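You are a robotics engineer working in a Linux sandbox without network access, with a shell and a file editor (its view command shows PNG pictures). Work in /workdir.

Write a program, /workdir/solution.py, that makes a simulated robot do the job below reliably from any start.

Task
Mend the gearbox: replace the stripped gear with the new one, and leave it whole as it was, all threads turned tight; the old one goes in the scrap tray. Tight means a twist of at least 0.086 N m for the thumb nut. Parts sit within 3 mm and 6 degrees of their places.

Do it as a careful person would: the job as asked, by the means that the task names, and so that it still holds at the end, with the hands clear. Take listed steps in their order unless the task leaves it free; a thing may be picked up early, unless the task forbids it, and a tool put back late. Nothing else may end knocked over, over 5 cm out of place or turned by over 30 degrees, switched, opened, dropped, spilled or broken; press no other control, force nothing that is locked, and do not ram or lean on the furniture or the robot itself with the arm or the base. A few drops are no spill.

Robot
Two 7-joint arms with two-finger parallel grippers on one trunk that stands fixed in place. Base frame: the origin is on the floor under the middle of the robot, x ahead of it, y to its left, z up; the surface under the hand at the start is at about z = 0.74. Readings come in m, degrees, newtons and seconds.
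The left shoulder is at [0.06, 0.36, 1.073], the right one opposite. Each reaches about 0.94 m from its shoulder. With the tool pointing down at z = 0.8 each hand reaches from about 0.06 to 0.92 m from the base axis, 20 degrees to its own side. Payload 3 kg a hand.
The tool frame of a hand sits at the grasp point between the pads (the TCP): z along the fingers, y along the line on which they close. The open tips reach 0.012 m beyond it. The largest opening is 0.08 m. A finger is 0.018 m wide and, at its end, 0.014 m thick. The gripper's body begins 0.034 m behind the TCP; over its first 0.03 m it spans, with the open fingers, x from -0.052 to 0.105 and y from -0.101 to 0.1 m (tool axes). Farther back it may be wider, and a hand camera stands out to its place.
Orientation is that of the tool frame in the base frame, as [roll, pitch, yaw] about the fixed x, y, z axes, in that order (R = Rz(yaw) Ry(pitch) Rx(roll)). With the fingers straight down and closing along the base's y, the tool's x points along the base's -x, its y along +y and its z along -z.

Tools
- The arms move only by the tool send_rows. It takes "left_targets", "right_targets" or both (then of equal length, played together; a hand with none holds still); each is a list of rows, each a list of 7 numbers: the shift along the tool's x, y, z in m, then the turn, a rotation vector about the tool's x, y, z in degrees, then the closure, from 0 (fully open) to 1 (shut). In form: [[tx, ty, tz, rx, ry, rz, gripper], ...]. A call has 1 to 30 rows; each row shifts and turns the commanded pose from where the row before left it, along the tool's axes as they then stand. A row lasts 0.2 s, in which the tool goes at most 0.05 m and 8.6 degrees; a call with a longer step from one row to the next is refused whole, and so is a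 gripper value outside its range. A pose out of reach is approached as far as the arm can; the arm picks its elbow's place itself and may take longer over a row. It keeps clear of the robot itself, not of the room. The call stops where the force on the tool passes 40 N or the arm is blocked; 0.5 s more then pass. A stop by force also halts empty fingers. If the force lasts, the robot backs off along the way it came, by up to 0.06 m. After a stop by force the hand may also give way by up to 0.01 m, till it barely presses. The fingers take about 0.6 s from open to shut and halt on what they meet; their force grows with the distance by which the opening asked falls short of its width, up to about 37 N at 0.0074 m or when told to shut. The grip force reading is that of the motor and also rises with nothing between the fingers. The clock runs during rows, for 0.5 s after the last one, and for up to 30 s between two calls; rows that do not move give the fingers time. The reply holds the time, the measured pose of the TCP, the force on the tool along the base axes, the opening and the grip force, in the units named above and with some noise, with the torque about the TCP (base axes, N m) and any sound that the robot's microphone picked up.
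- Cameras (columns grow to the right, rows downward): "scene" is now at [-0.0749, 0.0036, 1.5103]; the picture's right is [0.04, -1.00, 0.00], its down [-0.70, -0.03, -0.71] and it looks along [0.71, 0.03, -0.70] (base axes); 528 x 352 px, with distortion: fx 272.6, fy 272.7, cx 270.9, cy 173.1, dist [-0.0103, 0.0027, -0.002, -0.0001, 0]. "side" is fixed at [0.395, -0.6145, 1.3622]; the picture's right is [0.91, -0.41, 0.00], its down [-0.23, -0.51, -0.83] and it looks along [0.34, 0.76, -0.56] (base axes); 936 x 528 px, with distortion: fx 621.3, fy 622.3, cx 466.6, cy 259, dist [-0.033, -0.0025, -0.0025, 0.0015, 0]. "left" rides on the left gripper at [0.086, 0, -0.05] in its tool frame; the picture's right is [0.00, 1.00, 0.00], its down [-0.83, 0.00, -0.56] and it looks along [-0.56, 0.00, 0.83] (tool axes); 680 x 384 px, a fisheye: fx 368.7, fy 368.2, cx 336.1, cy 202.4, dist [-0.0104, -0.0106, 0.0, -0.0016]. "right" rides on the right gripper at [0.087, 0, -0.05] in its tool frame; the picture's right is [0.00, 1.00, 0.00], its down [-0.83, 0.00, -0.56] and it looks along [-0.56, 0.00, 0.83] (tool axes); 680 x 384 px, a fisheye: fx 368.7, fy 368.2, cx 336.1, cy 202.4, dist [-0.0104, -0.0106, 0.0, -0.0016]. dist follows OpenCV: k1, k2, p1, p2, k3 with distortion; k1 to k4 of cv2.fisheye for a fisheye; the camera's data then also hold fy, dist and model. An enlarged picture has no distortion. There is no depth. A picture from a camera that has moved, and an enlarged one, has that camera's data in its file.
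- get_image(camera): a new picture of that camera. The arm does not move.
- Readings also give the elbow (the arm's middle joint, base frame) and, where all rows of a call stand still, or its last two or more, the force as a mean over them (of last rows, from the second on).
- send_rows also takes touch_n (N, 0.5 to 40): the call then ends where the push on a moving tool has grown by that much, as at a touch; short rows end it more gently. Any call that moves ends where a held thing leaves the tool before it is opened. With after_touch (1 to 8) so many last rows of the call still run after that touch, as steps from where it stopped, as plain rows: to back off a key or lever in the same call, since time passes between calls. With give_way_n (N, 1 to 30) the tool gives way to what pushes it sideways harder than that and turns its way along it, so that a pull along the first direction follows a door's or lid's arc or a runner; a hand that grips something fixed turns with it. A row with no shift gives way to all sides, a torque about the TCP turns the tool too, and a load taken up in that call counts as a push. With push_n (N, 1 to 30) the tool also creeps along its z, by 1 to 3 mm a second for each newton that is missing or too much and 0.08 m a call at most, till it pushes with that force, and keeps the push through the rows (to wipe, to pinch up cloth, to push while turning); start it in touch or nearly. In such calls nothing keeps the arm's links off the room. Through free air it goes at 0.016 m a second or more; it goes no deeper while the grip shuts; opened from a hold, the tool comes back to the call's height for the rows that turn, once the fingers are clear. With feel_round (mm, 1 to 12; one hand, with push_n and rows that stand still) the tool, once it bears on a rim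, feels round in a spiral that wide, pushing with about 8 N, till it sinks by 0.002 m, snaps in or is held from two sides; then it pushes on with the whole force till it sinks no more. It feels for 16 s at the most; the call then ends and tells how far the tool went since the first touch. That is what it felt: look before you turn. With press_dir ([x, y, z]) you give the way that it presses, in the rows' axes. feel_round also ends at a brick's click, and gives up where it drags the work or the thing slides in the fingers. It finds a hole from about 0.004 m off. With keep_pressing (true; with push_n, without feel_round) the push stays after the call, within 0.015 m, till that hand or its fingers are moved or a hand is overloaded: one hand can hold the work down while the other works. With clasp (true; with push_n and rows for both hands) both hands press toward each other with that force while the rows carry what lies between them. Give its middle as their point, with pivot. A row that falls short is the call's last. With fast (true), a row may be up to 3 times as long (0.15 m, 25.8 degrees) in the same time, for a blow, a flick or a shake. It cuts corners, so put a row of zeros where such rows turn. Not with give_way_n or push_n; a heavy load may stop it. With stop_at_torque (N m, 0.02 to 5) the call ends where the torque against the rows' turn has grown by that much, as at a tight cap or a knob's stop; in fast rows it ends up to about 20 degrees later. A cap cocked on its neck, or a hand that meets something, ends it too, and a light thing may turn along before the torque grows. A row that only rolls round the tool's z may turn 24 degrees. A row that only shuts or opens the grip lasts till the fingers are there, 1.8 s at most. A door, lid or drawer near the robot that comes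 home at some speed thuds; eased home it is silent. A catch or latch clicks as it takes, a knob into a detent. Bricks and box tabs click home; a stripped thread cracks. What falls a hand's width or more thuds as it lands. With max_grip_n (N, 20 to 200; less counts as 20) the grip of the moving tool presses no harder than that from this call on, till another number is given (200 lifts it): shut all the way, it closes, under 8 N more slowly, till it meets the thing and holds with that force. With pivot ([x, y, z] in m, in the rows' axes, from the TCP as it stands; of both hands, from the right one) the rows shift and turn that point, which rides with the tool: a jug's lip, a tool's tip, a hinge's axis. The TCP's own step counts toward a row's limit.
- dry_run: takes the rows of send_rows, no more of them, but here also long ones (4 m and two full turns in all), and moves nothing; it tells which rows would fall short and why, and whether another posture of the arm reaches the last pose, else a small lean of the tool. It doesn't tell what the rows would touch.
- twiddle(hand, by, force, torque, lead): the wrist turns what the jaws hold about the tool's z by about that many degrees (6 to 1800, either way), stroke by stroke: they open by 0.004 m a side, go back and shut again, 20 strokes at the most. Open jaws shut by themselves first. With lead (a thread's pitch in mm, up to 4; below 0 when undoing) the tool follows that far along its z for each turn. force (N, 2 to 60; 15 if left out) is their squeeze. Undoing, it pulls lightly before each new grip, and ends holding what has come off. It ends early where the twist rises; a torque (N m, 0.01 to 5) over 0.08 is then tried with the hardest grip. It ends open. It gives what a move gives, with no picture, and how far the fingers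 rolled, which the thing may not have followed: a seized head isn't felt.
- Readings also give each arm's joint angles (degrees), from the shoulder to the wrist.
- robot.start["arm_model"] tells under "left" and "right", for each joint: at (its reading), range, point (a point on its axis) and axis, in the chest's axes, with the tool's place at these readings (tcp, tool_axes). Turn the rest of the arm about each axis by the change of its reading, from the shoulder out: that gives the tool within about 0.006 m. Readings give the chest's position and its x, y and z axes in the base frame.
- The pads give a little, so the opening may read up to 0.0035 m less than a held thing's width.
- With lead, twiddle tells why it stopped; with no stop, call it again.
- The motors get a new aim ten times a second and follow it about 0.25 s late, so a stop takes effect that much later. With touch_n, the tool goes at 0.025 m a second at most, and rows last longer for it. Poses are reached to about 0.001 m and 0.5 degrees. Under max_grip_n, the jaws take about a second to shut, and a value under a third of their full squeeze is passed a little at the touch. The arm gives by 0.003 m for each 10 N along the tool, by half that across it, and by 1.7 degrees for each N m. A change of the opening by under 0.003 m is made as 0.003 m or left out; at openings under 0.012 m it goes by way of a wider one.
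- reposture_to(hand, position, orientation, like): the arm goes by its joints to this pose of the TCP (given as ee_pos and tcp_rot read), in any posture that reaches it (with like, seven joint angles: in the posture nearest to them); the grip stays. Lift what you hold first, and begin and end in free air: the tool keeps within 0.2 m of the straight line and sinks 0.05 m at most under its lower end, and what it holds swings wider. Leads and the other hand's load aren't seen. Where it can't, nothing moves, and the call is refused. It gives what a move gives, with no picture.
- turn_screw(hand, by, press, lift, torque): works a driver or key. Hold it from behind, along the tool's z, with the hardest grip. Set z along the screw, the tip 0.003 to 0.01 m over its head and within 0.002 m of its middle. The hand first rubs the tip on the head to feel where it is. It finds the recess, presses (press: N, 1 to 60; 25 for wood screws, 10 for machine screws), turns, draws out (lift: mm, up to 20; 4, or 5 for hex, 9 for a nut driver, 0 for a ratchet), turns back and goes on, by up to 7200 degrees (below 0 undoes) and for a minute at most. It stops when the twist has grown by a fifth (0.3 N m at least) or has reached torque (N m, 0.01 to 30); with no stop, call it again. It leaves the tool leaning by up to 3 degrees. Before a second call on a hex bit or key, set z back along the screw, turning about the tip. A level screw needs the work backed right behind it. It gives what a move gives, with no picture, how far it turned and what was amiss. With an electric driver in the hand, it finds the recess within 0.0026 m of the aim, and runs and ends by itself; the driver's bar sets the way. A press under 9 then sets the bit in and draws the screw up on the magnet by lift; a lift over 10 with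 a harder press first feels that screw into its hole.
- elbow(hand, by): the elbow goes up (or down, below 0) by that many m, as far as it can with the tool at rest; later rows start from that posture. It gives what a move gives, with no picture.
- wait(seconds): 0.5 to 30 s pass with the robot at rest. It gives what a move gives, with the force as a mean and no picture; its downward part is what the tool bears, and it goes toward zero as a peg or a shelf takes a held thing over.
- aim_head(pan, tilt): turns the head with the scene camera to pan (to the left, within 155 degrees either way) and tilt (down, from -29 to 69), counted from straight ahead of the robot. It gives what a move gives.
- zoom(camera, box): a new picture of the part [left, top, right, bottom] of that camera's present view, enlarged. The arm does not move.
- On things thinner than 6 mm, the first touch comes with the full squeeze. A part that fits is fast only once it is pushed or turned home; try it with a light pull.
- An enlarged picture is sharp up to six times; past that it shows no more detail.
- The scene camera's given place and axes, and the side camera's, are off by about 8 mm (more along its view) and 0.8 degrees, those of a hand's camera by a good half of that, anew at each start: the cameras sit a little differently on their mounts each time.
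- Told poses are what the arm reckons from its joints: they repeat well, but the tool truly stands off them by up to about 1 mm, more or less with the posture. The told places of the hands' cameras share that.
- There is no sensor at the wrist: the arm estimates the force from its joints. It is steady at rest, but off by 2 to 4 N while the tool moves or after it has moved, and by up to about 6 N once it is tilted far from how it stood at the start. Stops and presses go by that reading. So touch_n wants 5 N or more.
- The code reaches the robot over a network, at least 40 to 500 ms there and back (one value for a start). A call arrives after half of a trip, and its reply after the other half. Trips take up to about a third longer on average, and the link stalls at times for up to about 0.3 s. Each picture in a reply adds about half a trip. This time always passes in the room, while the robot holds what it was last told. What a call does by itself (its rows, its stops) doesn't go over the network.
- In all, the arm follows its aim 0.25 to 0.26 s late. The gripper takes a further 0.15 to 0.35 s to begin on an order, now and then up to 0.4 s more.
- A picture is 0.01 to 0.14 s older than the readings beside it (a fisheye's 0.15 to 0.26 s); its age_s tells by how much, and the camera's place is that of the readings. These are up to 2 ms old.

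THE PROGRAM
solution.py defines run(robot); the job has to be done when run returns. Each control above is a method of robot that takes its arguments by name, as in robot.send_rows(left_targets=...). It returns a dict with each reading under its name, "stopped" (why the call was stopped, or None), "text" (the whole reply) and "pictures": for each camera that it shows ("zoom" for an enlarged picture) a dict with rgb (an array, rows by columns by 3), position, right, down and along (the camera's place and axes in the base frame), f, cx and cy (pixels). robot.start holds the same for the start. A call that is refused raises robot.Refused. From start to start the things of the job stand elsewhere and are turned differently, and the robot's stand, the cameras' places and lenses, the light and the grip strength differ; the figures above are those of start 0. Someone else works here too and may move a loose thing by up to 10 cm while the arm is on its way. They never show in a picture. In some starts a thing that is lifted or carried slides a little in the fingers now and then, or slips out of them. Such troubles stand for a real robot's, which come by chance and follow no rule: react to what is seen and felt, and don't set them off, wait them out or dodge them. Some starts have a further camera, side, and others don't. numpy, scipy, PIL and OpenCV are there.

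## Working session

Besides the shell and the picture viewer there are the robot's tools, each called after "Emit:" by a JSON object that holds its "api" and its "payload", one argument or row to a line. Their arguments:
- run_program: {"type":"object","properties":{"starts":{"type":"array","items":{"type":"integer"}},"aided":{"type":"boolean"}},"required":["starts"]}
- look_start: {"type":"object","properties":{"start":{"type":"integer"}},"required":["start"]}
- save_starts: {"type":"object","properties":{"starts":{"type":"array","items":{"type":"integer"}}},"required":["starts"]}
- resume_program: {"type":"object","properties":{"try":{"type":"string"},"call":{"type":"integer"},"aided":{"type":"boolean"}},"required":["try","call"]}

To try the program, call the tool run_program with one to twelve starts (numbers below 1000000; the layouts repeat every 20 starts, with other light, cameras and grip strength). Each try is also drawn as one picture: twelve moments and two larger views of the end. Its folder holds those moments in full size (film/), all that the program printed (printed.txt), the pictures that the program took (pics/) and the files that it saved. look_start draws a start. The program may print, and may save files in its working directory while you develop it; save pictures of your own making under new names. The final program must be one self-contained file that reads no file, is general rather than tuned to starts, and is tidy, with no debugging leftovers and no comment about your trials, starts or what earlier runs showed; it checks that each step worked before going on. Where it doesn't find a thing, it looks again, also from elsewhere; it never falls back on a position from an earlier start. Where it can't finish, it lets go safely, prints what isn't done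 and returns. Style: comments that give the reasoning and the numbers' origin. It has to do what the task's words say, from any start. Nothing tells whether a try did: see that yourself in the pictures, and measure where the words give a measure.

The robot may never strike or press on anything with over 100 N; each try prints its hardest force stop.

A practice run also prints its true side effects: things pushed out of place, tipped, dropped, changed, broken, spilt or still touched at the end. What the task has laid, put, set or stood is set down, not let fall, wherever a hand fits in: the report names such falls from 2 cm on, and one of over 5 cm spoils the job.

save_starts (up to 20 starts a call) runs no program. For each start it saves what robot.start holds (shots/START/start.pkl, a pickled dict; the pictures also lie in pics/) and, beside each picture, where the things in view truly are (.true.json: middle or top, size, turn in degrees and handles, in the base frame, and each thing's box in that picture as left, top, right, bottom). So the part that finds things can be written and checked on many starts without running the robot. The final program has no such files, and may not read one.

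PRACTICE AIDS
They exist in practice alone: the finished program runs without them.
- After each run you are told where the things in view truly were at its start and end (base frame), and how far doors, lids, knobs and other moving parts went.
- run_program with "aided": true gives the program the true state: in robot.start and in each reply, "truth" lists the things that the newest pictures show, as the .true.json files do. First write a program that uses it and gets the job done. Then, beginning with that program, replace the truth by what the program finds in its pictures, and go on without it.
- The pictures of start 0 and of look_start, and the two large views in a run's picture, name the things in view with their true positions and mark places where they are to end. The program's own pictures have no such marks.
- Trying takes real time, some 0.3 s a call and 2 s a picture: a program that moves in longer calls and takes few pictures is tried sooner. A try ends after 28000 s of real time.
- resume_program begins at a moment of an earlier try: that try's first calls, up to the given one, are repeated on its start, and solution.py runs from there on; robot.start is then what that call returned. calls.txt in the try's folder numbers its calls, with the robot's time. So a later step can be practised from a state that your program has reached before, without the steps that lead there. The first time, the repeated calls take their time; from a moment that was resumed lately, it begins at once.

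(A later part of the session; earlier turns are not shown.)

View /workdir/m_scene.png

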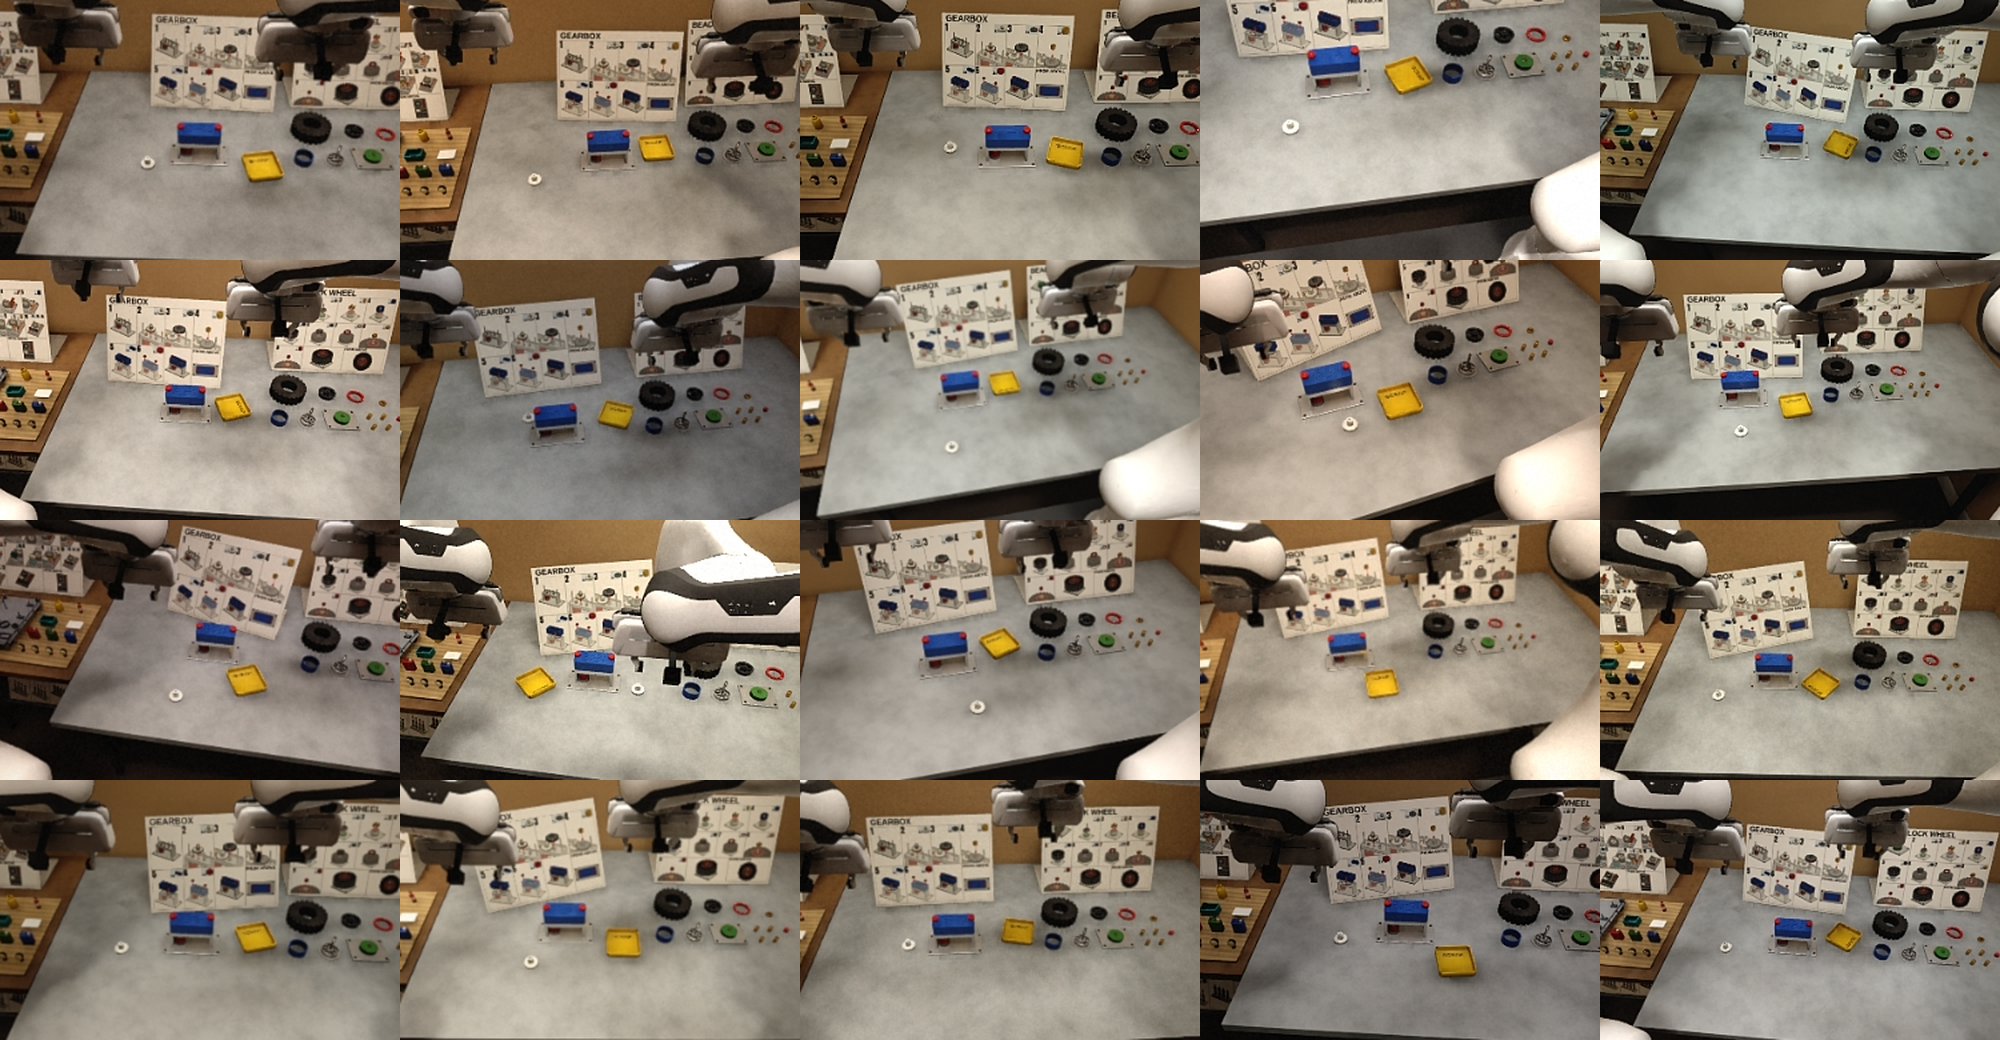

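View /workdir/m_sheet.png

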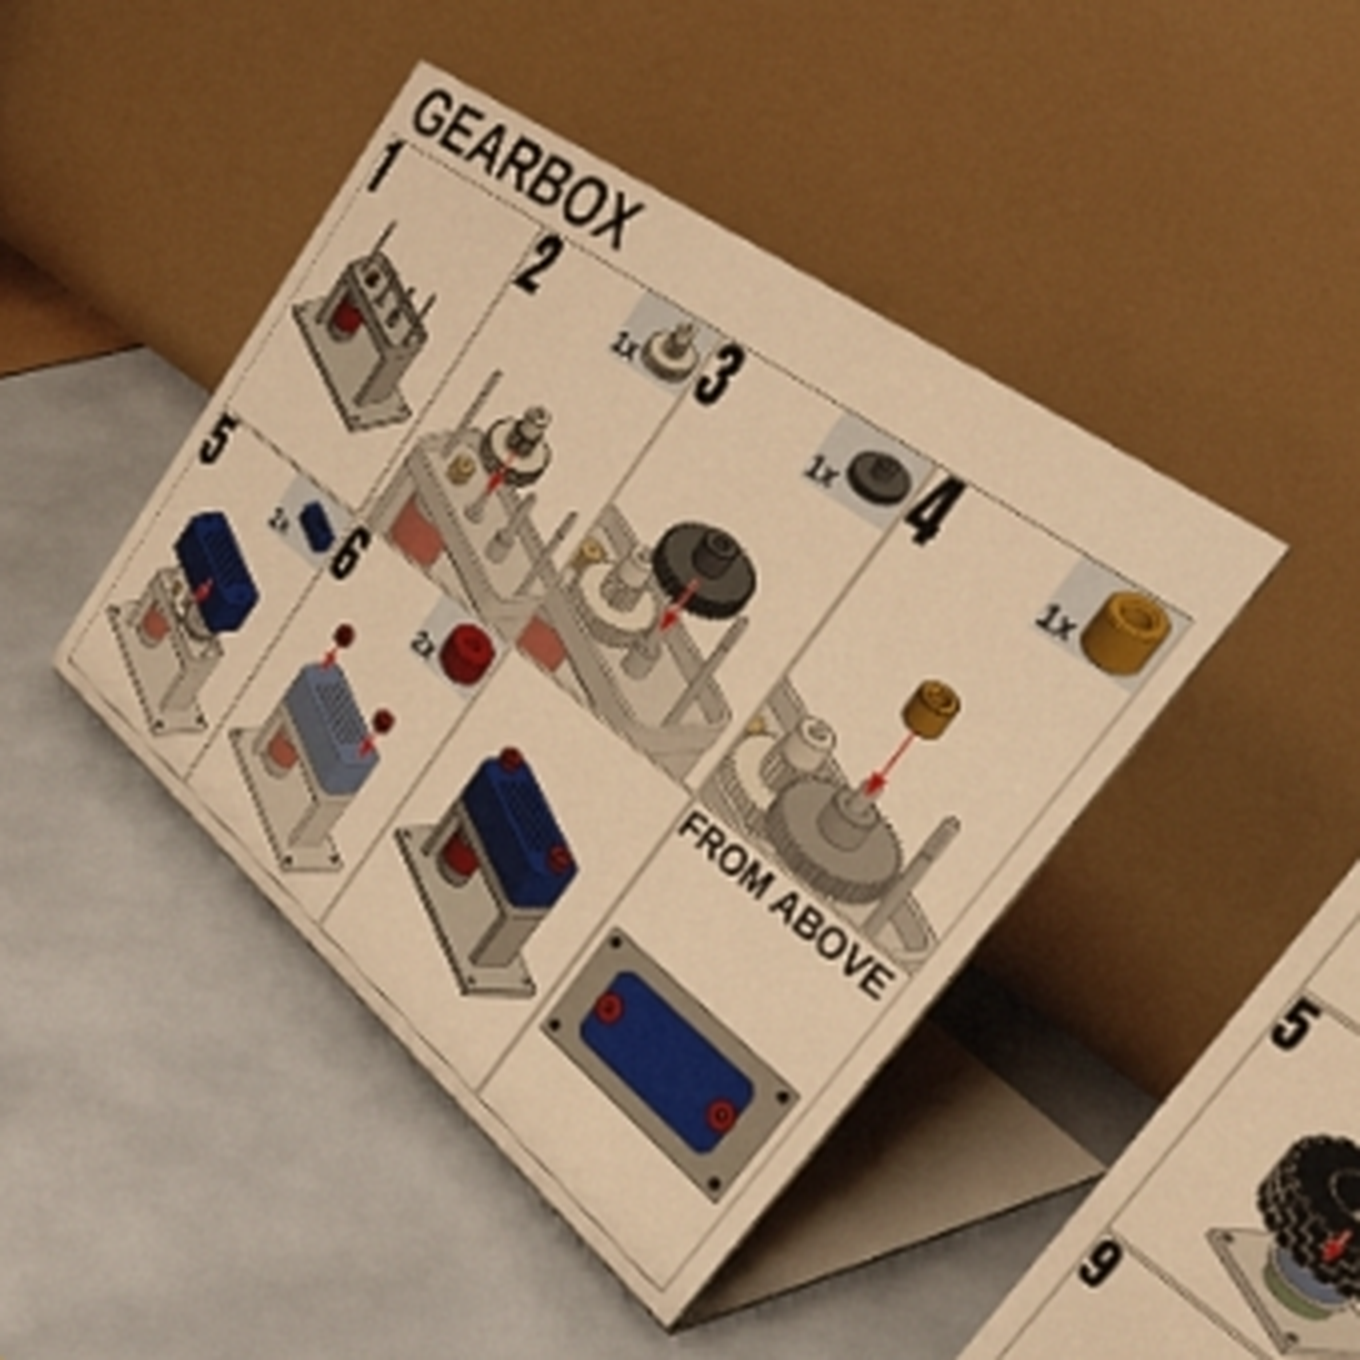

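```bash
mkdir -p /workdir/dev; cd /workdir; cat > dev/base.py <<'E'
import numpy as np, cv2, math, pickle
from scipy.spatial.transform import Rotation as Rot
from PIL import Image

def down(yaw=0.0, tilt=0.0):
    """fingers down; yaw 0 = camera on the robot's side; tilt>0 swings tips toward the camera side... """
    R0 = np.array([[-1.,0,0],[0,1,0],[0,0,-1]])
    return Rot.from_euler('z', yaw, degrees=True).as_matrix() @ R0 @ Rot.from_euler('y', tilt, degrees=True).as_matrix()

class Dev:
    def __init__(s, robot):
        s.r = robot; s.last = dict(robot.start); s.grip = {'left':0.0,'right':0.0}; s.n=0
        for h in s.grip:
            o = s.last[h+'_opening']
            s.grip[h] = 1.0 if s.last[h+'_grasp_force']>8 else float(np.clip(1-o/0.08,0,1))
    def call(s, name, **k):
        o = getattr(s.r, name)(**k)
        s.last.update(o); return o
    def pos(s,h): return np.array(s.last[h+'_ee_pos'],float)
    def rot(s,h): return Rot.from_euler('xyz', s.last[h+'_tcp_rot'], degrees=True).as_matrix()
    def rows(s,h,p,R=None,g=None,step=0.04,astep=8.0):
        p0,R0 = s.pos(h), s.rot(h)
        if R is None: R=R0
        p=np.array(p,float)
        rv = Rot.from_matrix(R0.T@R).as_rotvec()
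        n = int(max(1, math.ceil(np.linalg.norm(p-p0)/step), math.ceil(np.degrees(np.linalg.norm(rv))/astep)))
        g = s.grip[h] if g is None else g
        out=[]
        for i in range(n):
            Ri = R0@Rot.from_rotvec(rv*i/n).as_matrix()
            out.append([*map(float,Ri.T@(p-p0)/n), *map(float,np.degrees(rv/n)), float(g)])
        return out
    def go(s,h,p,R=None,g=None,step=0.04,show=False,**k):
        rows = s.rows(h,p,R,g,step)
        if g is not None: s.grip[h]=g
        for i in range(0,len(rows),30):
            o = s.call('send_rows', **{h+'_targets':rows[i:i+30]}, **k)
            if o['stopped']: break
        if show or o['stopped']: s.say(h,o,'go')
        return o
    def say(s,h,o,tag=''):
        print(tag,h,'t',o.get('time_s'),'pos',o.get(h+'_ee_pos'),'rot',o.get(h+'_tcp_rot'),'F',o.get(h+'_contact_force'),'T',o.get(h+'_ft_torque'),'open',o.get(h+'_opening'),'gf',o.get(h+'_grasp_force'),'| stop:',o.get('stopped'))
        extra=[l for l in o['text'].split('\n') if not l.startswith(('left_','right_','time_s','chest','head pan'))]
        if extra: print('    ',' / '.join(extra)[:700])
    def jaw(s,h,width,**k):
        g=float(np.clip(1-width/0.08,0,1)); s.grip[h]=g
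        o=s.call('send_rows', **{h+'_targets':[[0,0,0,0,0,0,g]]}, **k); s.say(h,o,'jaw'); return o
    def pic(s,cam,name,box=None):
        o = s.call('get_image',camera=cam) if box is None else s.call('zoom',camera=cam,box=list(box))
        p = o['pictures'][cam if box is None else 'zoom']
        Image.fromarray(p['rgb']).save(name+'.png')
        pickle.dump({'pic':p,'read':{k:v for k,v in s.last.items() if k not in('pictures',)}},open(name+'.pkl','wb'))
        return p
    def truth(s,name):
        return [t for t in s.last.get('truth',[]) if t['name']==name and 'centre' in t]
E
cat > dev/e1.py <<'E'
def run(robot):
    d=Dev(robot)
    print(type(robot.start['truth']), robot.start['truth'] if not isinstance(robot.start['truth'],list) else robot.start['truth'][:2])
    o=d.go('right',[0.45,-0.3,1.1],down(),show=True); print(o['text']); print(o.keys(), o['pictures'].keys())
    d.go('left',[0.45,0.35,1.1],down(),show=True)
    d.pic('scene','a_scene')
    d.pic('scene','a_leaf',[240,65,345,145])
    d.pic('scene','a_box',[245,140,315,190])
    d.go('right',[0.68,0.0,1.02],down(0,-35),show=True)
    d.pic('right','a_r1')
    d.pic('right','a_r1z',[170,60,510,330])
    d.go('right',[0.692,0.004,0.95],down(0,0),show=True)
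    d.pic('right','a_r2')
    d.go('right',[0.692,0.004,0.89],down(0,0),show=True)
    d.pic('right','a_r3')
    d.pic('right','a_r3z',[170,60,510,330])
    d.pic('side','a_side',[380,220,580,400])
E
cat > mk.sh <<'E'
#!/bin/bash
cat /workdir/dev/base.py /workdir/dev/$1.py > /workdir/solution.py
E
chmod +x mk.sh; ./mk.sh e1
```

```text
(no output)
```

Emit:
{"api": "run_program", "payload": {
  "starts": [0],
  "aided": true
}}

```text
start 0: the program ran to its end; ended at 17 s after 14 calls; force stops 0; side effects: none; picture: runs/002_start0/film.png
truly, at the start (base frame, m): new gear middle [0.648, 0.153, 0.754], turned 41.0 degrees; gearbox cover middle [0.692, 0.004, 0.829], turned -90.0 degrees; thumb nut middle [0.692, 0.057, 0.852], turned -90.0 degrees; thumb nut middle [0.692, -0.049, 0.852], turned -90.0 degrees; scrap tray top [0.644, -0.179, 0.744], turned 100.0 degrees; scrap tray middle [0.644, -0.179, 0.751], turned -80.0 degrees; spot lamp middle [0.592, 0.49, 0.765], turned -90.0 degrees; model jerry can middle [0.659, 0.494, 0.772], turned -90.0 degrees; inner ring middle [0.68, -0.306, 0.753], turned -90.0 degrees; spot lamp middle [0.592, 0.54, 0.765], turned -90.0 degrees; rear rim half middle [0.68, -0.399, 0.773], turned -90.0 degrees; model jerry can middle [0.659, 0.562, 0.772], turned -90.0 degrees; cooler lid middle [0.737, 0.515, 0.755], turned -90.0 degrees
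truly, at the end (base frame, m): new gear middle [0.648, 0.153, 0.754], turned 41.0 degrees; gearbox cover middle [0.692, 0.004, 0.829], turned -90.0 degrees; thumb nut middle [0.692, 0.057, 0.852], turned -90.0 degrees; thumb nut middle [0.692, -0.049, 0.852], turned -90.0 degrees; scrap tray top [0.644, -0.179, 0.744], turned 100.0 degrees; scrap tray middle [0.644, -0.179, 0.751], turned -80.0 degrees; gearbox leaflet middle [1.011, -0.041, 0.873], turned -93.0 degrees; inner ring middle [0.68, -0.306, 0.753], turned -90.0 degrees; spot lamp middle [0.592, 0.49, 0.765], turned -90.0 degrees; crawler tyre middle [0.81, -0.351, 0.76], turned -90.0 degrees; spot lamp middle [0.592, 0.54, 0.765], turned -90.0 degrees; model jerry can middle [0.659, 0.494, 0.772], turned -90.0 degrees; rear rim half middle [0.68, -0.399, 0.773], turned -90.0 degrees; spot lamp middle [0.592, 0.59, 0.765], turned -90.0 degrees; model jerry can middle [0.659, 0.562, 0.772], turned -90.0 degrees
 'foot_top_z': [0.74, 0.768]}, {'name': 'gearbox cover', 'centre': [0.692, 0.004, 0.829], 'size': [0.124, 0.056, 0.034], 'yaw': -90.0, 'tilt': 0, 'foot_top_z': [0.812, 0.846]}]
go right t 1.6 pos [0.4495, -0.3003, 1.0988] rot [179.9, 0.1, -179.9] F [0.9, 0.7, -0.9] T [-0.11, -0.09, 0.08] open 0.08 gf 0.0 | stop: None
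     right joints allow a turn about the tool's z of: [160.0, -270.0]
time_s: 1.6
left_ee_pos: [0.6061, 0.2732, 1.1107]
left_tcp_rot: [-180.0, 0.0, -180.0]
left_contact_force: [0.6, 1.0, 0.4]
left_ft_torque: [-0.09, 0.1, -0.02]
left_opening: 0.08
left_grasp_force: 0.1
left_joint angles: [6.6, -0.7, 2.4, 113.4, 0.0, 67.3, 9.1]
left_elbow: [0.138, 0.347, 1.39]
right_ee_pos: [0.4495, -0.3003, 1.0988]
right_tcp_rot: [179.9, 0.1, -179.9]
right_contact_force: [0.9, 0.7, -0.9]
right_ft_torque: [-0.11, -0.09, 0.08]
right_opening: 0.08
right_grasp_force: 0.0
right_joint angles: [9.0, -28.5, -0.3, 143.0, -0.1, 65.3, 8.7]
right_elbow: [-0.0171, -0.3729, 1.3901]
right joints allow a turn about the tool's z of: [160.0, -270.0]
chest position: [0.0002, 0.0001, 1.0729]
chest axes: [[1.0, 0.0, -0.0002], [0.0, 1.0, -0.0001], [0.0002, 0.0001, 1.0]]
head pan, tilt: [2.3, 44.6]
dict_keys(['stopped', 'text', 'time_s', 'left_ee_pos', 'left_tcp_rot', 'left_contact_force', 'left_ft_torque', 'left_opening', 'left_grasp_force', 'left_joint angles', 'left_elbow', 'right_ee_pos', 'right_tcp_rot', 'right_contact_force', 'right_ft_torque', 'right_opening', 'right_grasp_force', 'right_joint angles', 'right_elbow', "right joints allow a turn about the tool's z of", 'chest position', 'chest axes', 'head pan, tilt', 'truth', 'pictures']) dict_keys([])
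go left t 3.5 pos [0.4493, 0.35, 1.0999] rot [-179.9, 0.1, -180.0] F [0.3, 1.4, -0.2] T [-0.29, -0.02, -0.08] open 0.08 gf 0.0 | stop: None
     left joints allow a turn about the tool's z of: [270.0, -170.0]
go right t 8.7 pos [0.6792, -0.0004, 1.02] rot [-179.9, 34.9, -179.9] F [-2.0, -1.0, -1.7] T [0.07, -0.47, -0.02] open 0.08 gf 0.1 | stop: None
     right joints allow a turn about the tool's z of: [120.0, -280.0]
go right t 12.4 pos [0.6925, 0.004, 0.9503] rot [179.8, 0.0, -179.9] F [0.7, -1.0, -0.1] T [0.23, 0.02, 0.09] open 0.08 gf 0.1 | stop: None
     right joints allow a turn about the tool's z of: [90.0, -260.0]
go right t 14.5 pos [0.6919, 0.0049, 0.8905] rot [179.8, 0.2, -179.9] F [1.1, -1.7, 0.4] T [0.09, 0.13, 0.08] open 0.08 gf 0.0 | stop: None
     right joints allow a turn about the tool's z of: [90.0, -260.0]
```

```bash
cd /workdir; ls -R runs/002_start0 | head -60; cat runs/002_start0/calls.txt; cat > dev/mont.py <<'E'
import sys
from PIL import Image, ImageDraw
def mont(files,out,cols=2,w=900,crop=None):
    ims=[Image.open(f).convert('RGB') for f in files]
    if crop: ims=[i.crop(crop) for i in ims]
    ims=[i.resize((w,int(i.height*w/i.width)),Image.LANCZOS) for i in ims]
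    h=max(i.height for i in ims); rows=(len(ims)+cols-1)//cols
    W=Image.new('RGB',(w*cols,h*rows))
    for k,i in enumerate(ims):
        ImageDraw.Draw(i).text((4,4),'/'.join(files[k].split('/')[-2:]),fill=(0,255,0))
        W.paste(i,(w*(k%cols),h*(k//cols)))
    W.save(out)
if __name__=='__main__':
    mont(sys.argv[3:],'/workdir/m.png',int(sys.argv[1]),int(sys.argv[2]))
E
cd runs/002_start0; python3 ../../dev/mont.py 2 900 $(find . -name 'a_r1z.png') $(find . -name a_r2.png) $(find . -name a_r3z.png) $(find . -name a_side.png) $(find . -name a_leaf.png) $(find . -name a_box.png)
```

```text
runs/002_start0:
a_box.pkl
a_box.png
a_leaf.pkl
a_leaf.png
a_r1.pkl
a_r1.png
a_r1z.pkl
a_r1z.png
a_r2.pkl
a_r2.png
a_r3.pkl
a_r3.png
a_r3z.pkl
a_r3z.png
a_scene.pkl
a_scene.png
a_side.pkl
a_side.png
calls.txt
film
film.png
pics
printed.txt
solution.py

runs/002_start0/film:
00_0s.png
01_0s.png
02_4s.png
03_4s.png
04_4s.png
05_9s.png
06_9s.png
07_15s.png
08_15s.png
09_15s.png
10_17s.png
11_17s.png

runs/002_start0/pics:
000_left.json
000_left.png
000_right.json
000_right.png
000_scene.json
000_scene.png
000_side.json
000_side.png
003_scene.json
003_scene.png
004_zoom.json
004_zoom.png
005_zoom.json
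005_zoom.png
007_right.json
007_right.png
009_zoom.json
009_zoom.png
011_right.json
1 1.6 s send_rows
2 3.5 s send_rows
3 4.0 s get_image
4 4.7 s zoom
5 5.5 s zoom
6 8.7 s send_rows
7 9.2 s get_image
8 10.0 s zoom
9 12.4 s send_rows
10 12.9 s get_image
11 14.5 s send_rows
12 15.0 s get_image
13 15.8 s zoom
14 16.7 s zoom
```

View /workdir/m.png

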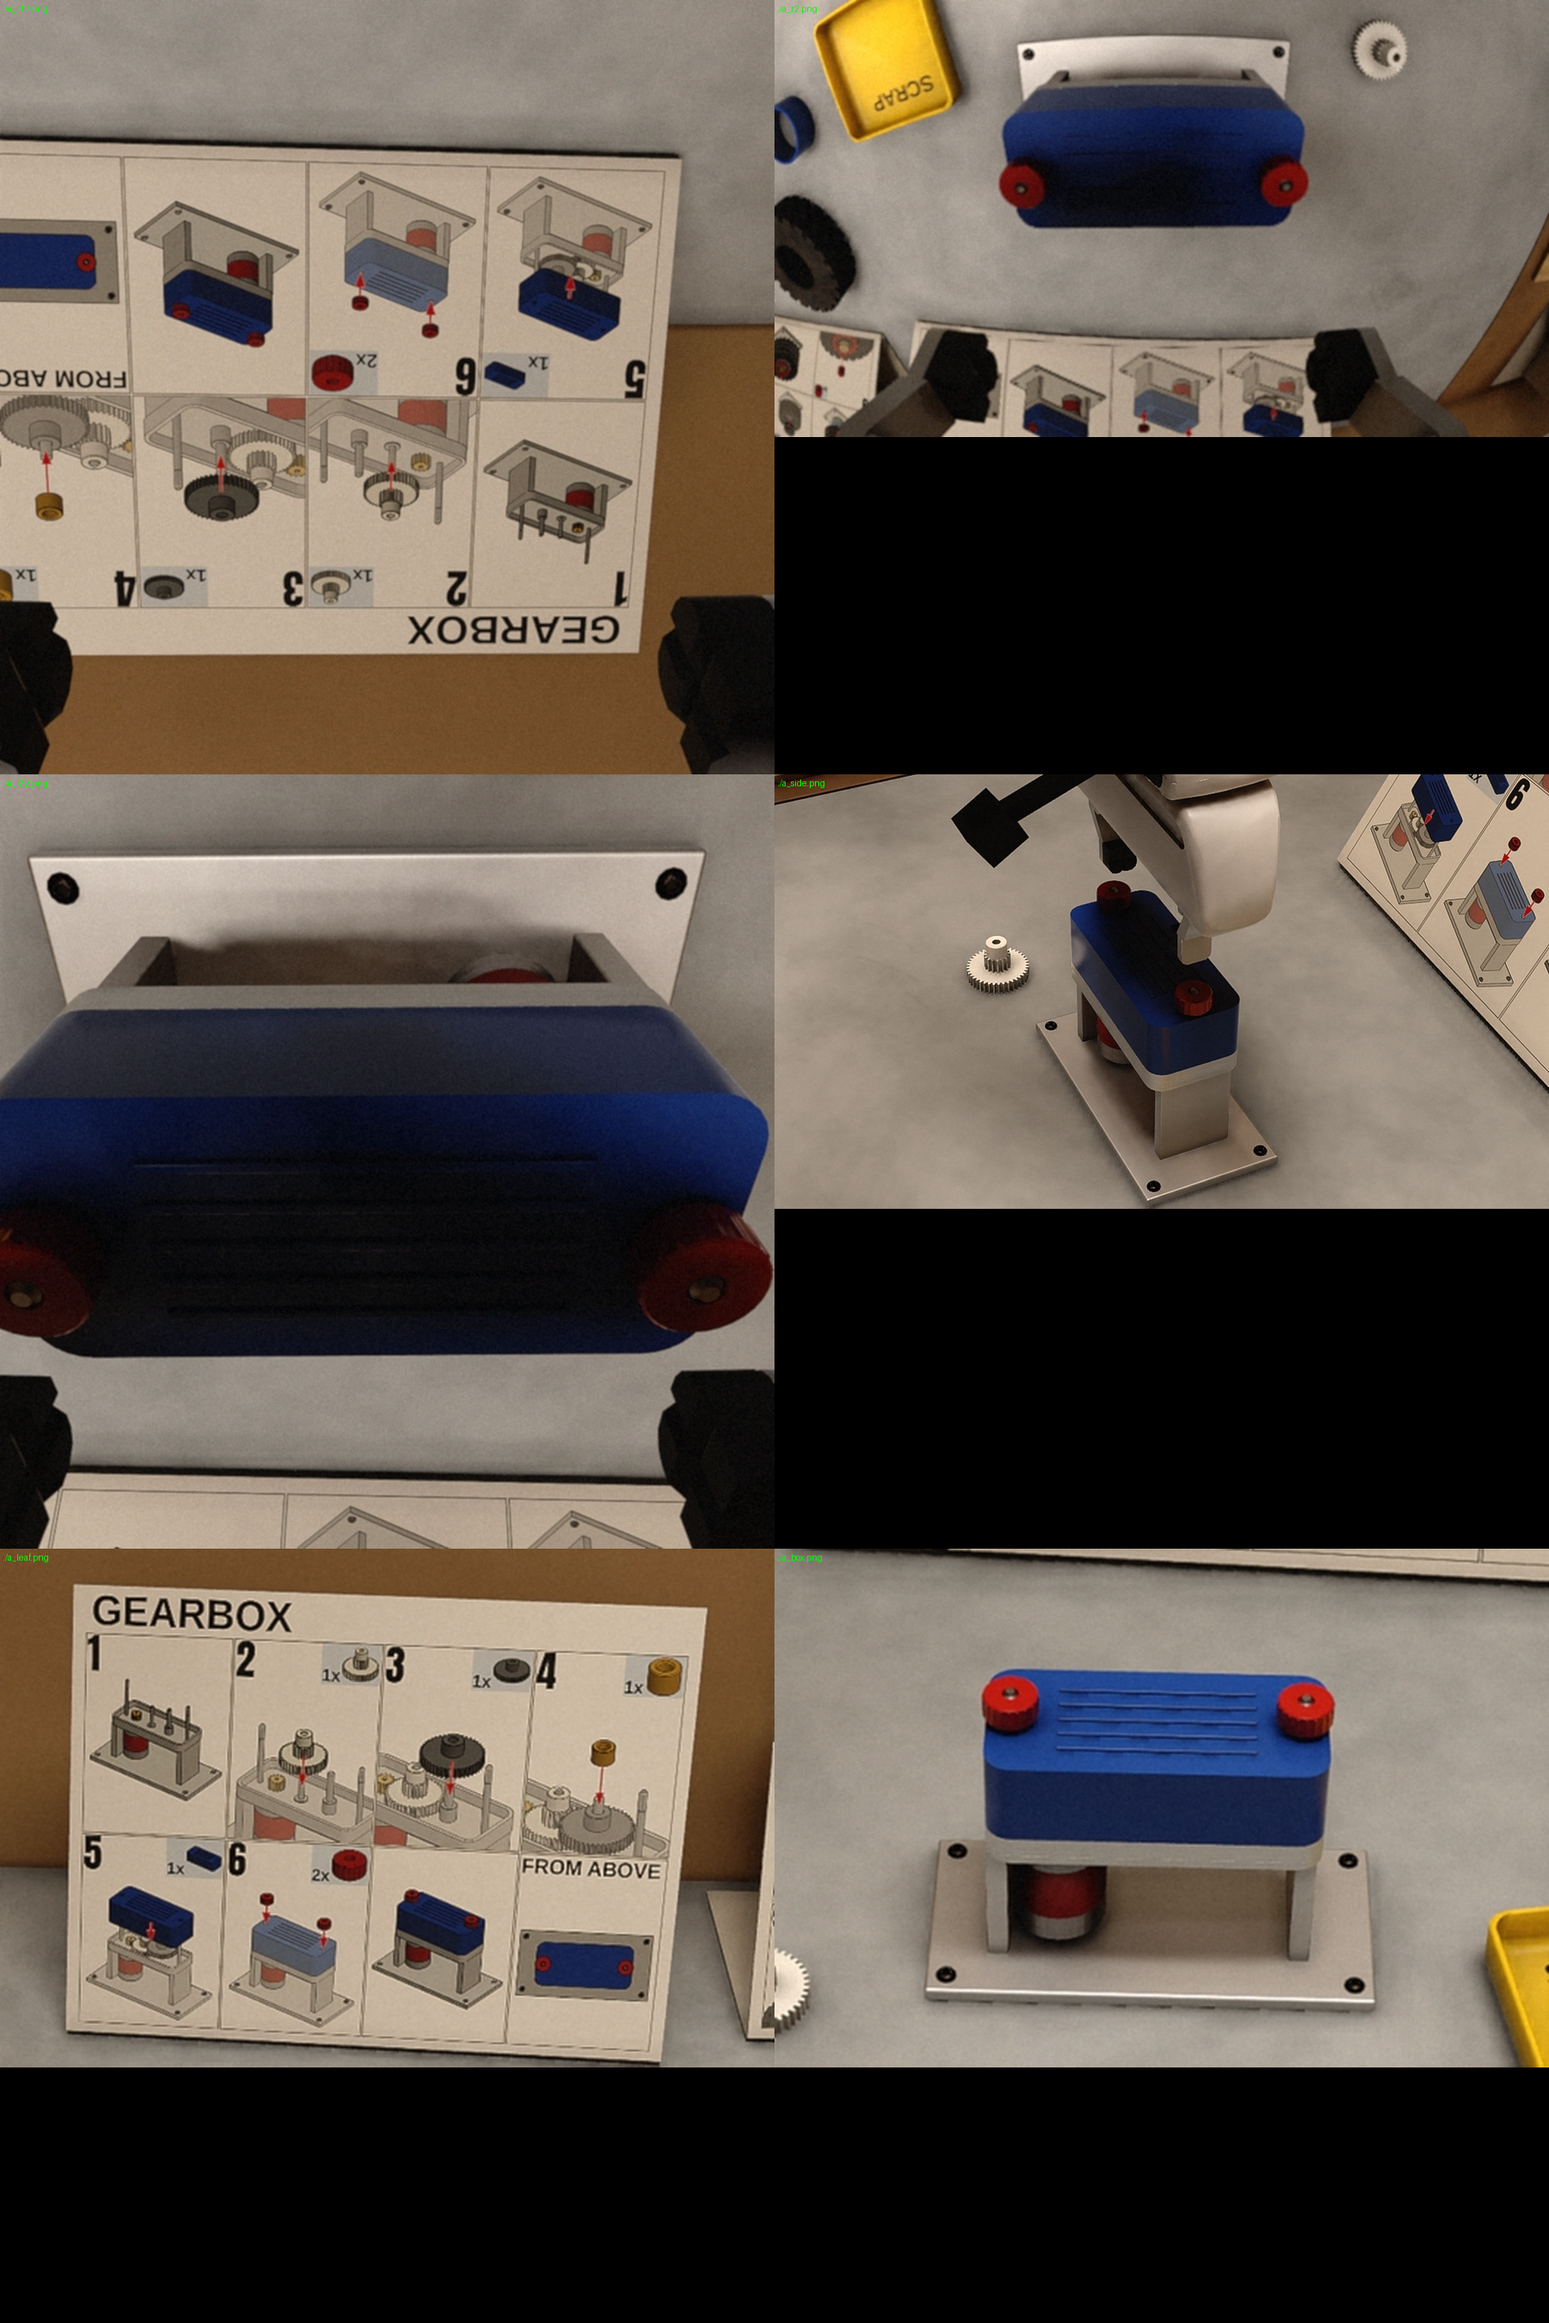

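```bash
cd /workdir; cat > dev/e2.py <<'E'
def run(robot):
    d=Dev(robot); h='right'
    d.go('left',[0.45,0.40,1.1],down())
    R=down(90)
    d.go(h,[0.692,-0.049,0.95],R,g=0.5,show=True)
    d.go(h,[0.692,-0.049,0.885],R,show=True)
    d.pic(h,'b0')
    d.go(h,[0.692,-0.049,0.8605],R,step=0.01,show=True)
    d.go(h,[0.692,-0.049,0.8605],R,step=0.01,show=True)
    d.pic(h,'b1',[240,230,440,384])
    o=d.call('twiddle',hand=h,by=-720,force=30,lead=-1.0); d.say(h,o,'tw')
    d.pic(h,'b2',[240,230,440,384]); print(d.truth('thumb nut'))
    o=d.call('twiddle',hand=h,by=-1800,force=15,lead=-1.0); d.say(h,o,'tw')
    d.pic(h,'b3',[240,230,440,384]); print(d.truth('thumb nut'))
    d.pic('side','b4',[430,260,550,360])
E
./mk.sh e2
```

```text
(no output)
```

Emit:
{"api": "run_program", "payload": {
  "starts": [0],
  "aided": true
}}

```text
start 0: the program ran to its end; ended at 143 s after 12 calls; force stops 0; side effects: none; picture: runs/003_start0/film.png
truly, at the start (base frame, m): new gear middle [0.648, 0.153, 0.754], turned 41.0 degrees; gearbox cover middle [0.692, 0.004, 0.829], turned -90.0 degrees; thumb nut middle [0.692, 0.057, 0.852], turned -90.0 degrees; thumb nut middle [0.692, -0.049, 0.852], turned -90.0 degrees; scrap tray top [0.644, -0.179, 0.744], turned 100.0 degrees; scrap tray middle [0.644, -0.179, 0.751], turned -80.0 degrees; spot lamp middle [0.592, 0.49, 0.765], turned -90.0 degrees; model jerry can middle [0.659, 0.494, 0.772], turned -90.0 degrees; inner ring middle [0.68, -0.306, 0.753], turned -90.0 degrees; spot lamp middle [0.592, 0.54, 0.765], turned -90.0 degrees; rear rim half middle [0.68, -0.399, 0.773], turned -90.0 degrees; model jerry can middle [0.659, 0.562, 0.772], turned -90.0 degrees; cooler lid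 middle [0.737, 0.515, 0.755], turned -90.0 degrees
truly, at the end (base frame, m): new gear middle [0.648, 0.153, 0.754], turned 41.0 degrees; gearbox cover middle [0.692, 0.004, 0.829], turned -90.0 degrees; thumb nut middle [0.692, 0.057, 0.852], turned -90.0 degrees; thumb nut middle [0.692, -0.049, 0.855], turned 60.0 degrees; scrap tray top [0.644, -0.179, 0.744], turned 100.0 degrees; scrap tray middle [0.644, -0.179, 0.751], turned -80.0 degrees; inner ring middle [0.68, -0.306, 0.753], turned -90.0 degrees; gearbox leaflet middle [1.011, -0.041, 0.873], turned -93.0 degrees; crawler tyre middle [0.81, -0.351, 0.76], turned -90.0 degrees; rear rim half middle [0.68, -0.399, 0.773], turned -90.0 degrees; spot lamp middle [0.592, 0.49, 0.765], turned -90.0 degrees; spot lamp middle [0.592, 0.54, 0.765], turned -90.0 degrees; model jerry can middle [0.659, 0.494, 0.772], turned -90.0 degrees; spot lamp middle [0.592, 0.59, 0.765], turned -90.0 degrees; model jerry can middle [0.659, 0.562, 0.772], turned -90.0 degrees
go right t 6.1 pos [0.6921, -0.0493, 0.9504] rot [180.0, -0.2, -89.9] F [0.8, -0.4, 0.5] T [0.02, 0.1, -0.08] open 0.04 gf 0.1 | stop: None
     right joints allow a turn about the tool's z of: [190.0, -160.0]
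go right t 7.4 pos [0.6913, -0.0482, 0.8852] rot [179.9, 0.3, -90.2] F [0.1, -0.9, -0.6] T [0.15, -0.02, -0.01] open 0.04 gf 0.1 | stop: None
     right joints allow a turn about the tool's z of: [200.0, -170.0]
go right t 9.8 pos [0.692, -0.0491, 0.86] rot [179.8, -0.2, -89.7] F [0.0, -0.5, 1.3] T [0.09, -0.08, 0.15] open 0.04 gf 0.1 | stop: None
     right joints allow a turn about the tool's z of: [200.0, -170.0]
go right t 10.9 pos [0.6918, -0.0495, 0.86] rot [-179.7, 0.3, -90.2] F [0.2, 0.0, 0.3] T [0.06, -0.07, 0.17] open 0.04 gf 0.0 | stop: None
     right joints allow a turn about the tool's z of: [200.0, -170.0]
tw right t 76.2 pos [0.6919, -0.0485, 0.8625] rot [-179.9, -0.3, -90.4] F [0.4, -0.8, -0.6] T [0.18, 0.03, -0.03] open 0.0291 gf 0.0 | stop: None
     fingers rolled: -720.0 / strokes: 6
[{'name': 'thumb nut', 'centre': [0.692, 0.057, 0.852], 'size': [0.018, 0.018, 0.012], 'yaw': -90.0, 'tilt': 0, 'foot_top_z': [0.846, 0.858]}, {'name': 'thumb nut', 'centre': [0.692, -0.049, 0.854], 'size': [0.018, 0.018, 0.012], 'yaw': -91.0, 'tilt': 0, 'foot_top_z': [0.848, 0.86]}]
tw right t 141.3 pos [0.6923, -0.0483, 0.8648] rot [179.6, -0.7, 60.0] F [-0.8, -0.4, -0.3] T [0.18, -0.18, 0.02] open 0.0291 gf 0.0 | stop: None
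     fingers rolled: -870.0 / strokes: 6
[{'name': 'thumb nut', 'centre': [0.692, 0.057, 0.852], 'size': [0.018, 0.018, 0.012], 'yaw': -90.0, 'tilt': 0, 'foot_top_z': [0.846, 0.858]}, {'name': 'thumb nut', 'centre': [0.692, -0.049, 0.855], 'size': [0.018, 0.018, 0.012], 'yaw': 60.0, 'tilt': 0, 'foot_top_z': [0.849, 0.861]}]
```

```bash
cd /workdir/runs/003_start0; cat calls.txt; python3 ../../dev/mont.py 3 600 b0.png b1.png b2.png b3.png b4.png
```

```text
1 2.7 s send_rows
2 6.1 s send_rows
3 7.4 s send_rows
4 7.8 s get_image
5 9.8 s send_rows
6 10.9 s send_rows
7 11.4 s zoom
8 76.2 s twiddle
9 76.7 s zoom
10 141.3 s twiddle
11 141.8 s zoom
12 142.7 s zoom
```

View /workdir/m.png

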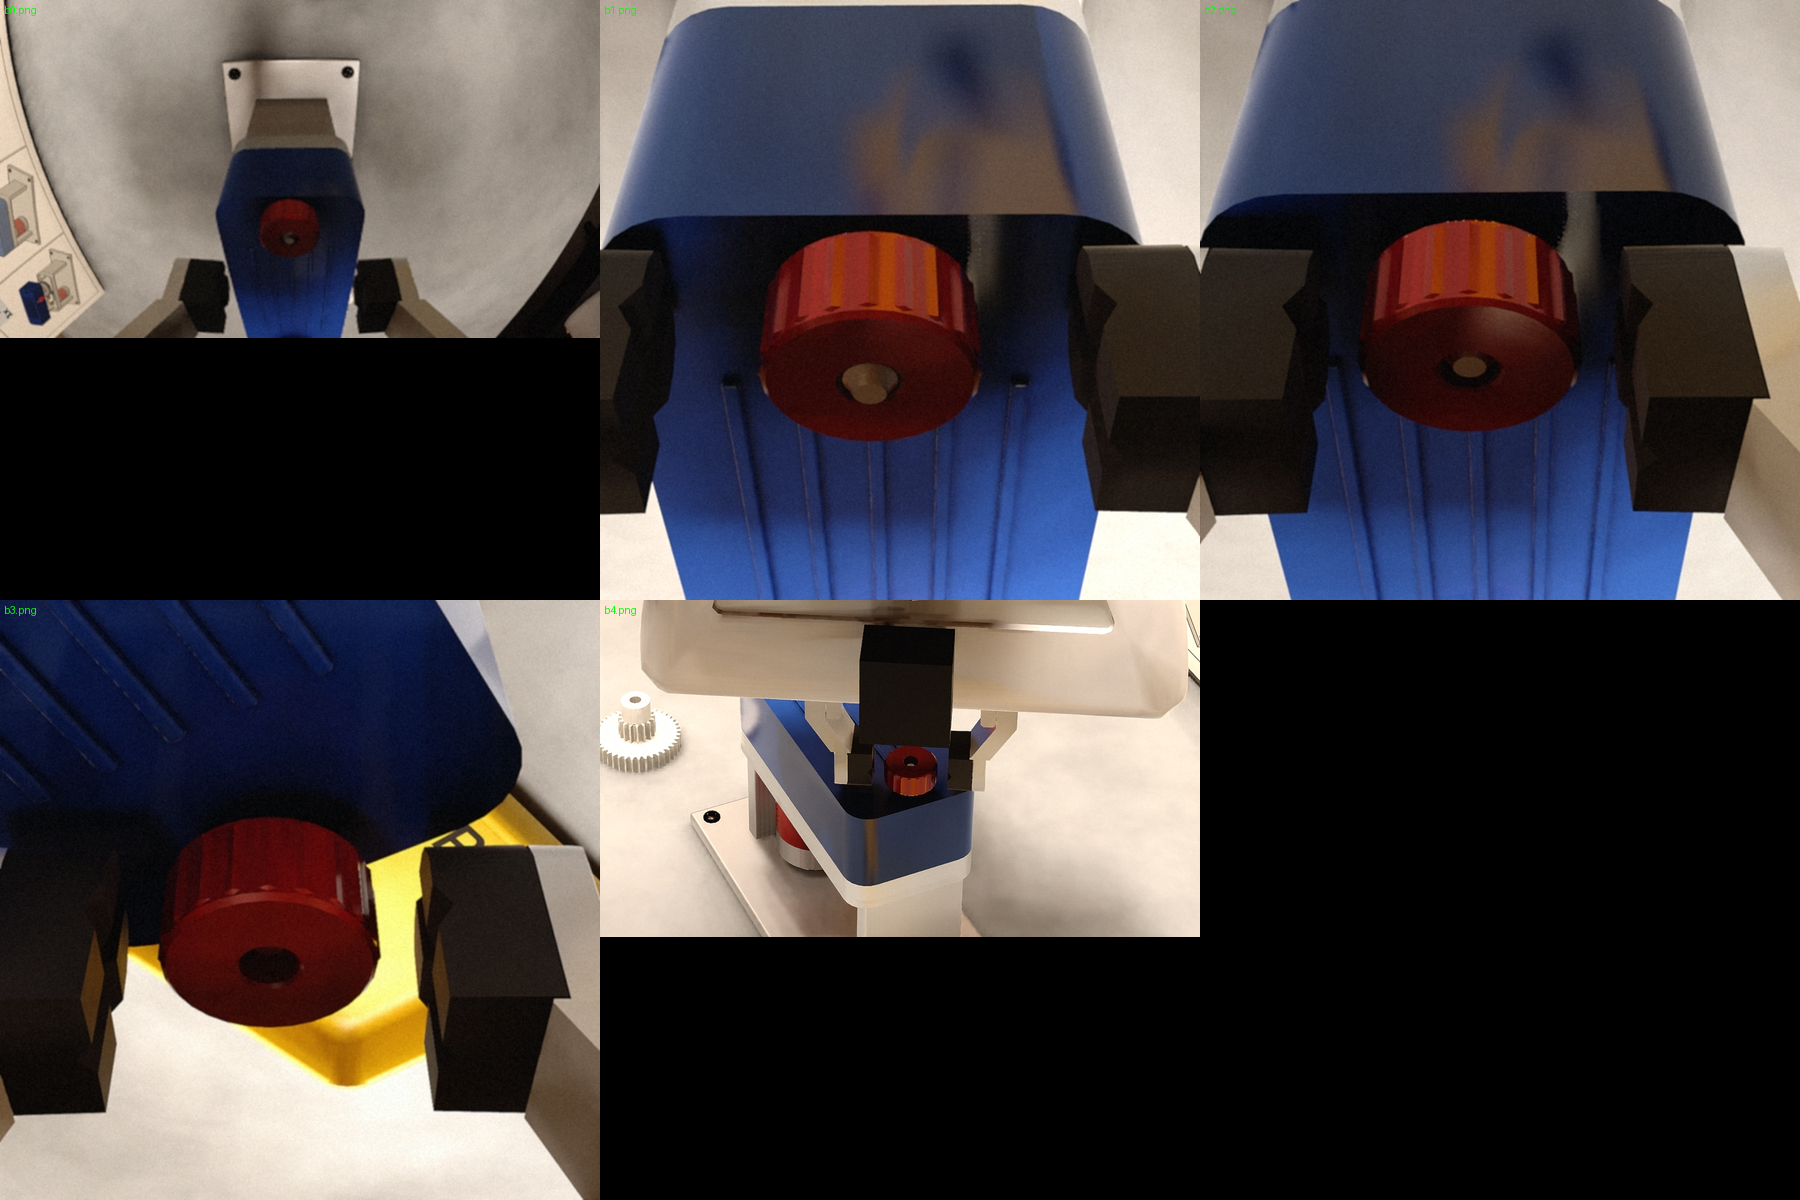

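```bash
cd /workdir; cat > dev/e3.py <<'E'
def run(robot):
    d=Dev(robot); h='right'
    for i in range(4):
        o=d.call('twiddle',hand=h,by=-1800,force=15,lead=-0.8); d.say(h,o,'tw')
        print(d.truth('thumb nut'))
        if o[h+'_opening']<0.02: break
    d.pic(h,'b3',[240,230,440,384]); print(d.truth('thumb nut'))
    d.grip[h]=1.0
    p=d.pos(h)
    d.go(h,p+[0,0,0.03],step=0.005,show=True)
    d.pic(h,'b4',[240,200,440,384]); print(d.truth('thumb nut'))
    def row(*r,n=1):
        o=d.call('send_rows',right_targets=[list(r)+[0]*(6-len(r))+[1.0]]*n); print(r,o['time_s'],o[h+'_ee_pos'],o[h+'_tcp_rot'],o[h+'_contact_force'],o[h+'_joint angles'])
    row(0);row(0);row(0,n=5)
    for k in range(4): row(0.0003)
    for k in range(4): row(-0.0003)
    for k in range(4): row(0,0.0003)
    for k in range(4): row(0,-0.0003)
    for k in range(3): row(0,0,-0.002)
    for k in range(3): row(0,0,0.002)
    for k in range(3): row(0,0,0,0.2)
    for k in range(3): row(0,0,0,-0.2)
    for k in range(2): row(0,0,-0.02); row(0,0,0.02)
    row(0,n=10)
E
./mk.sh e3
```

```text
(no output)
```

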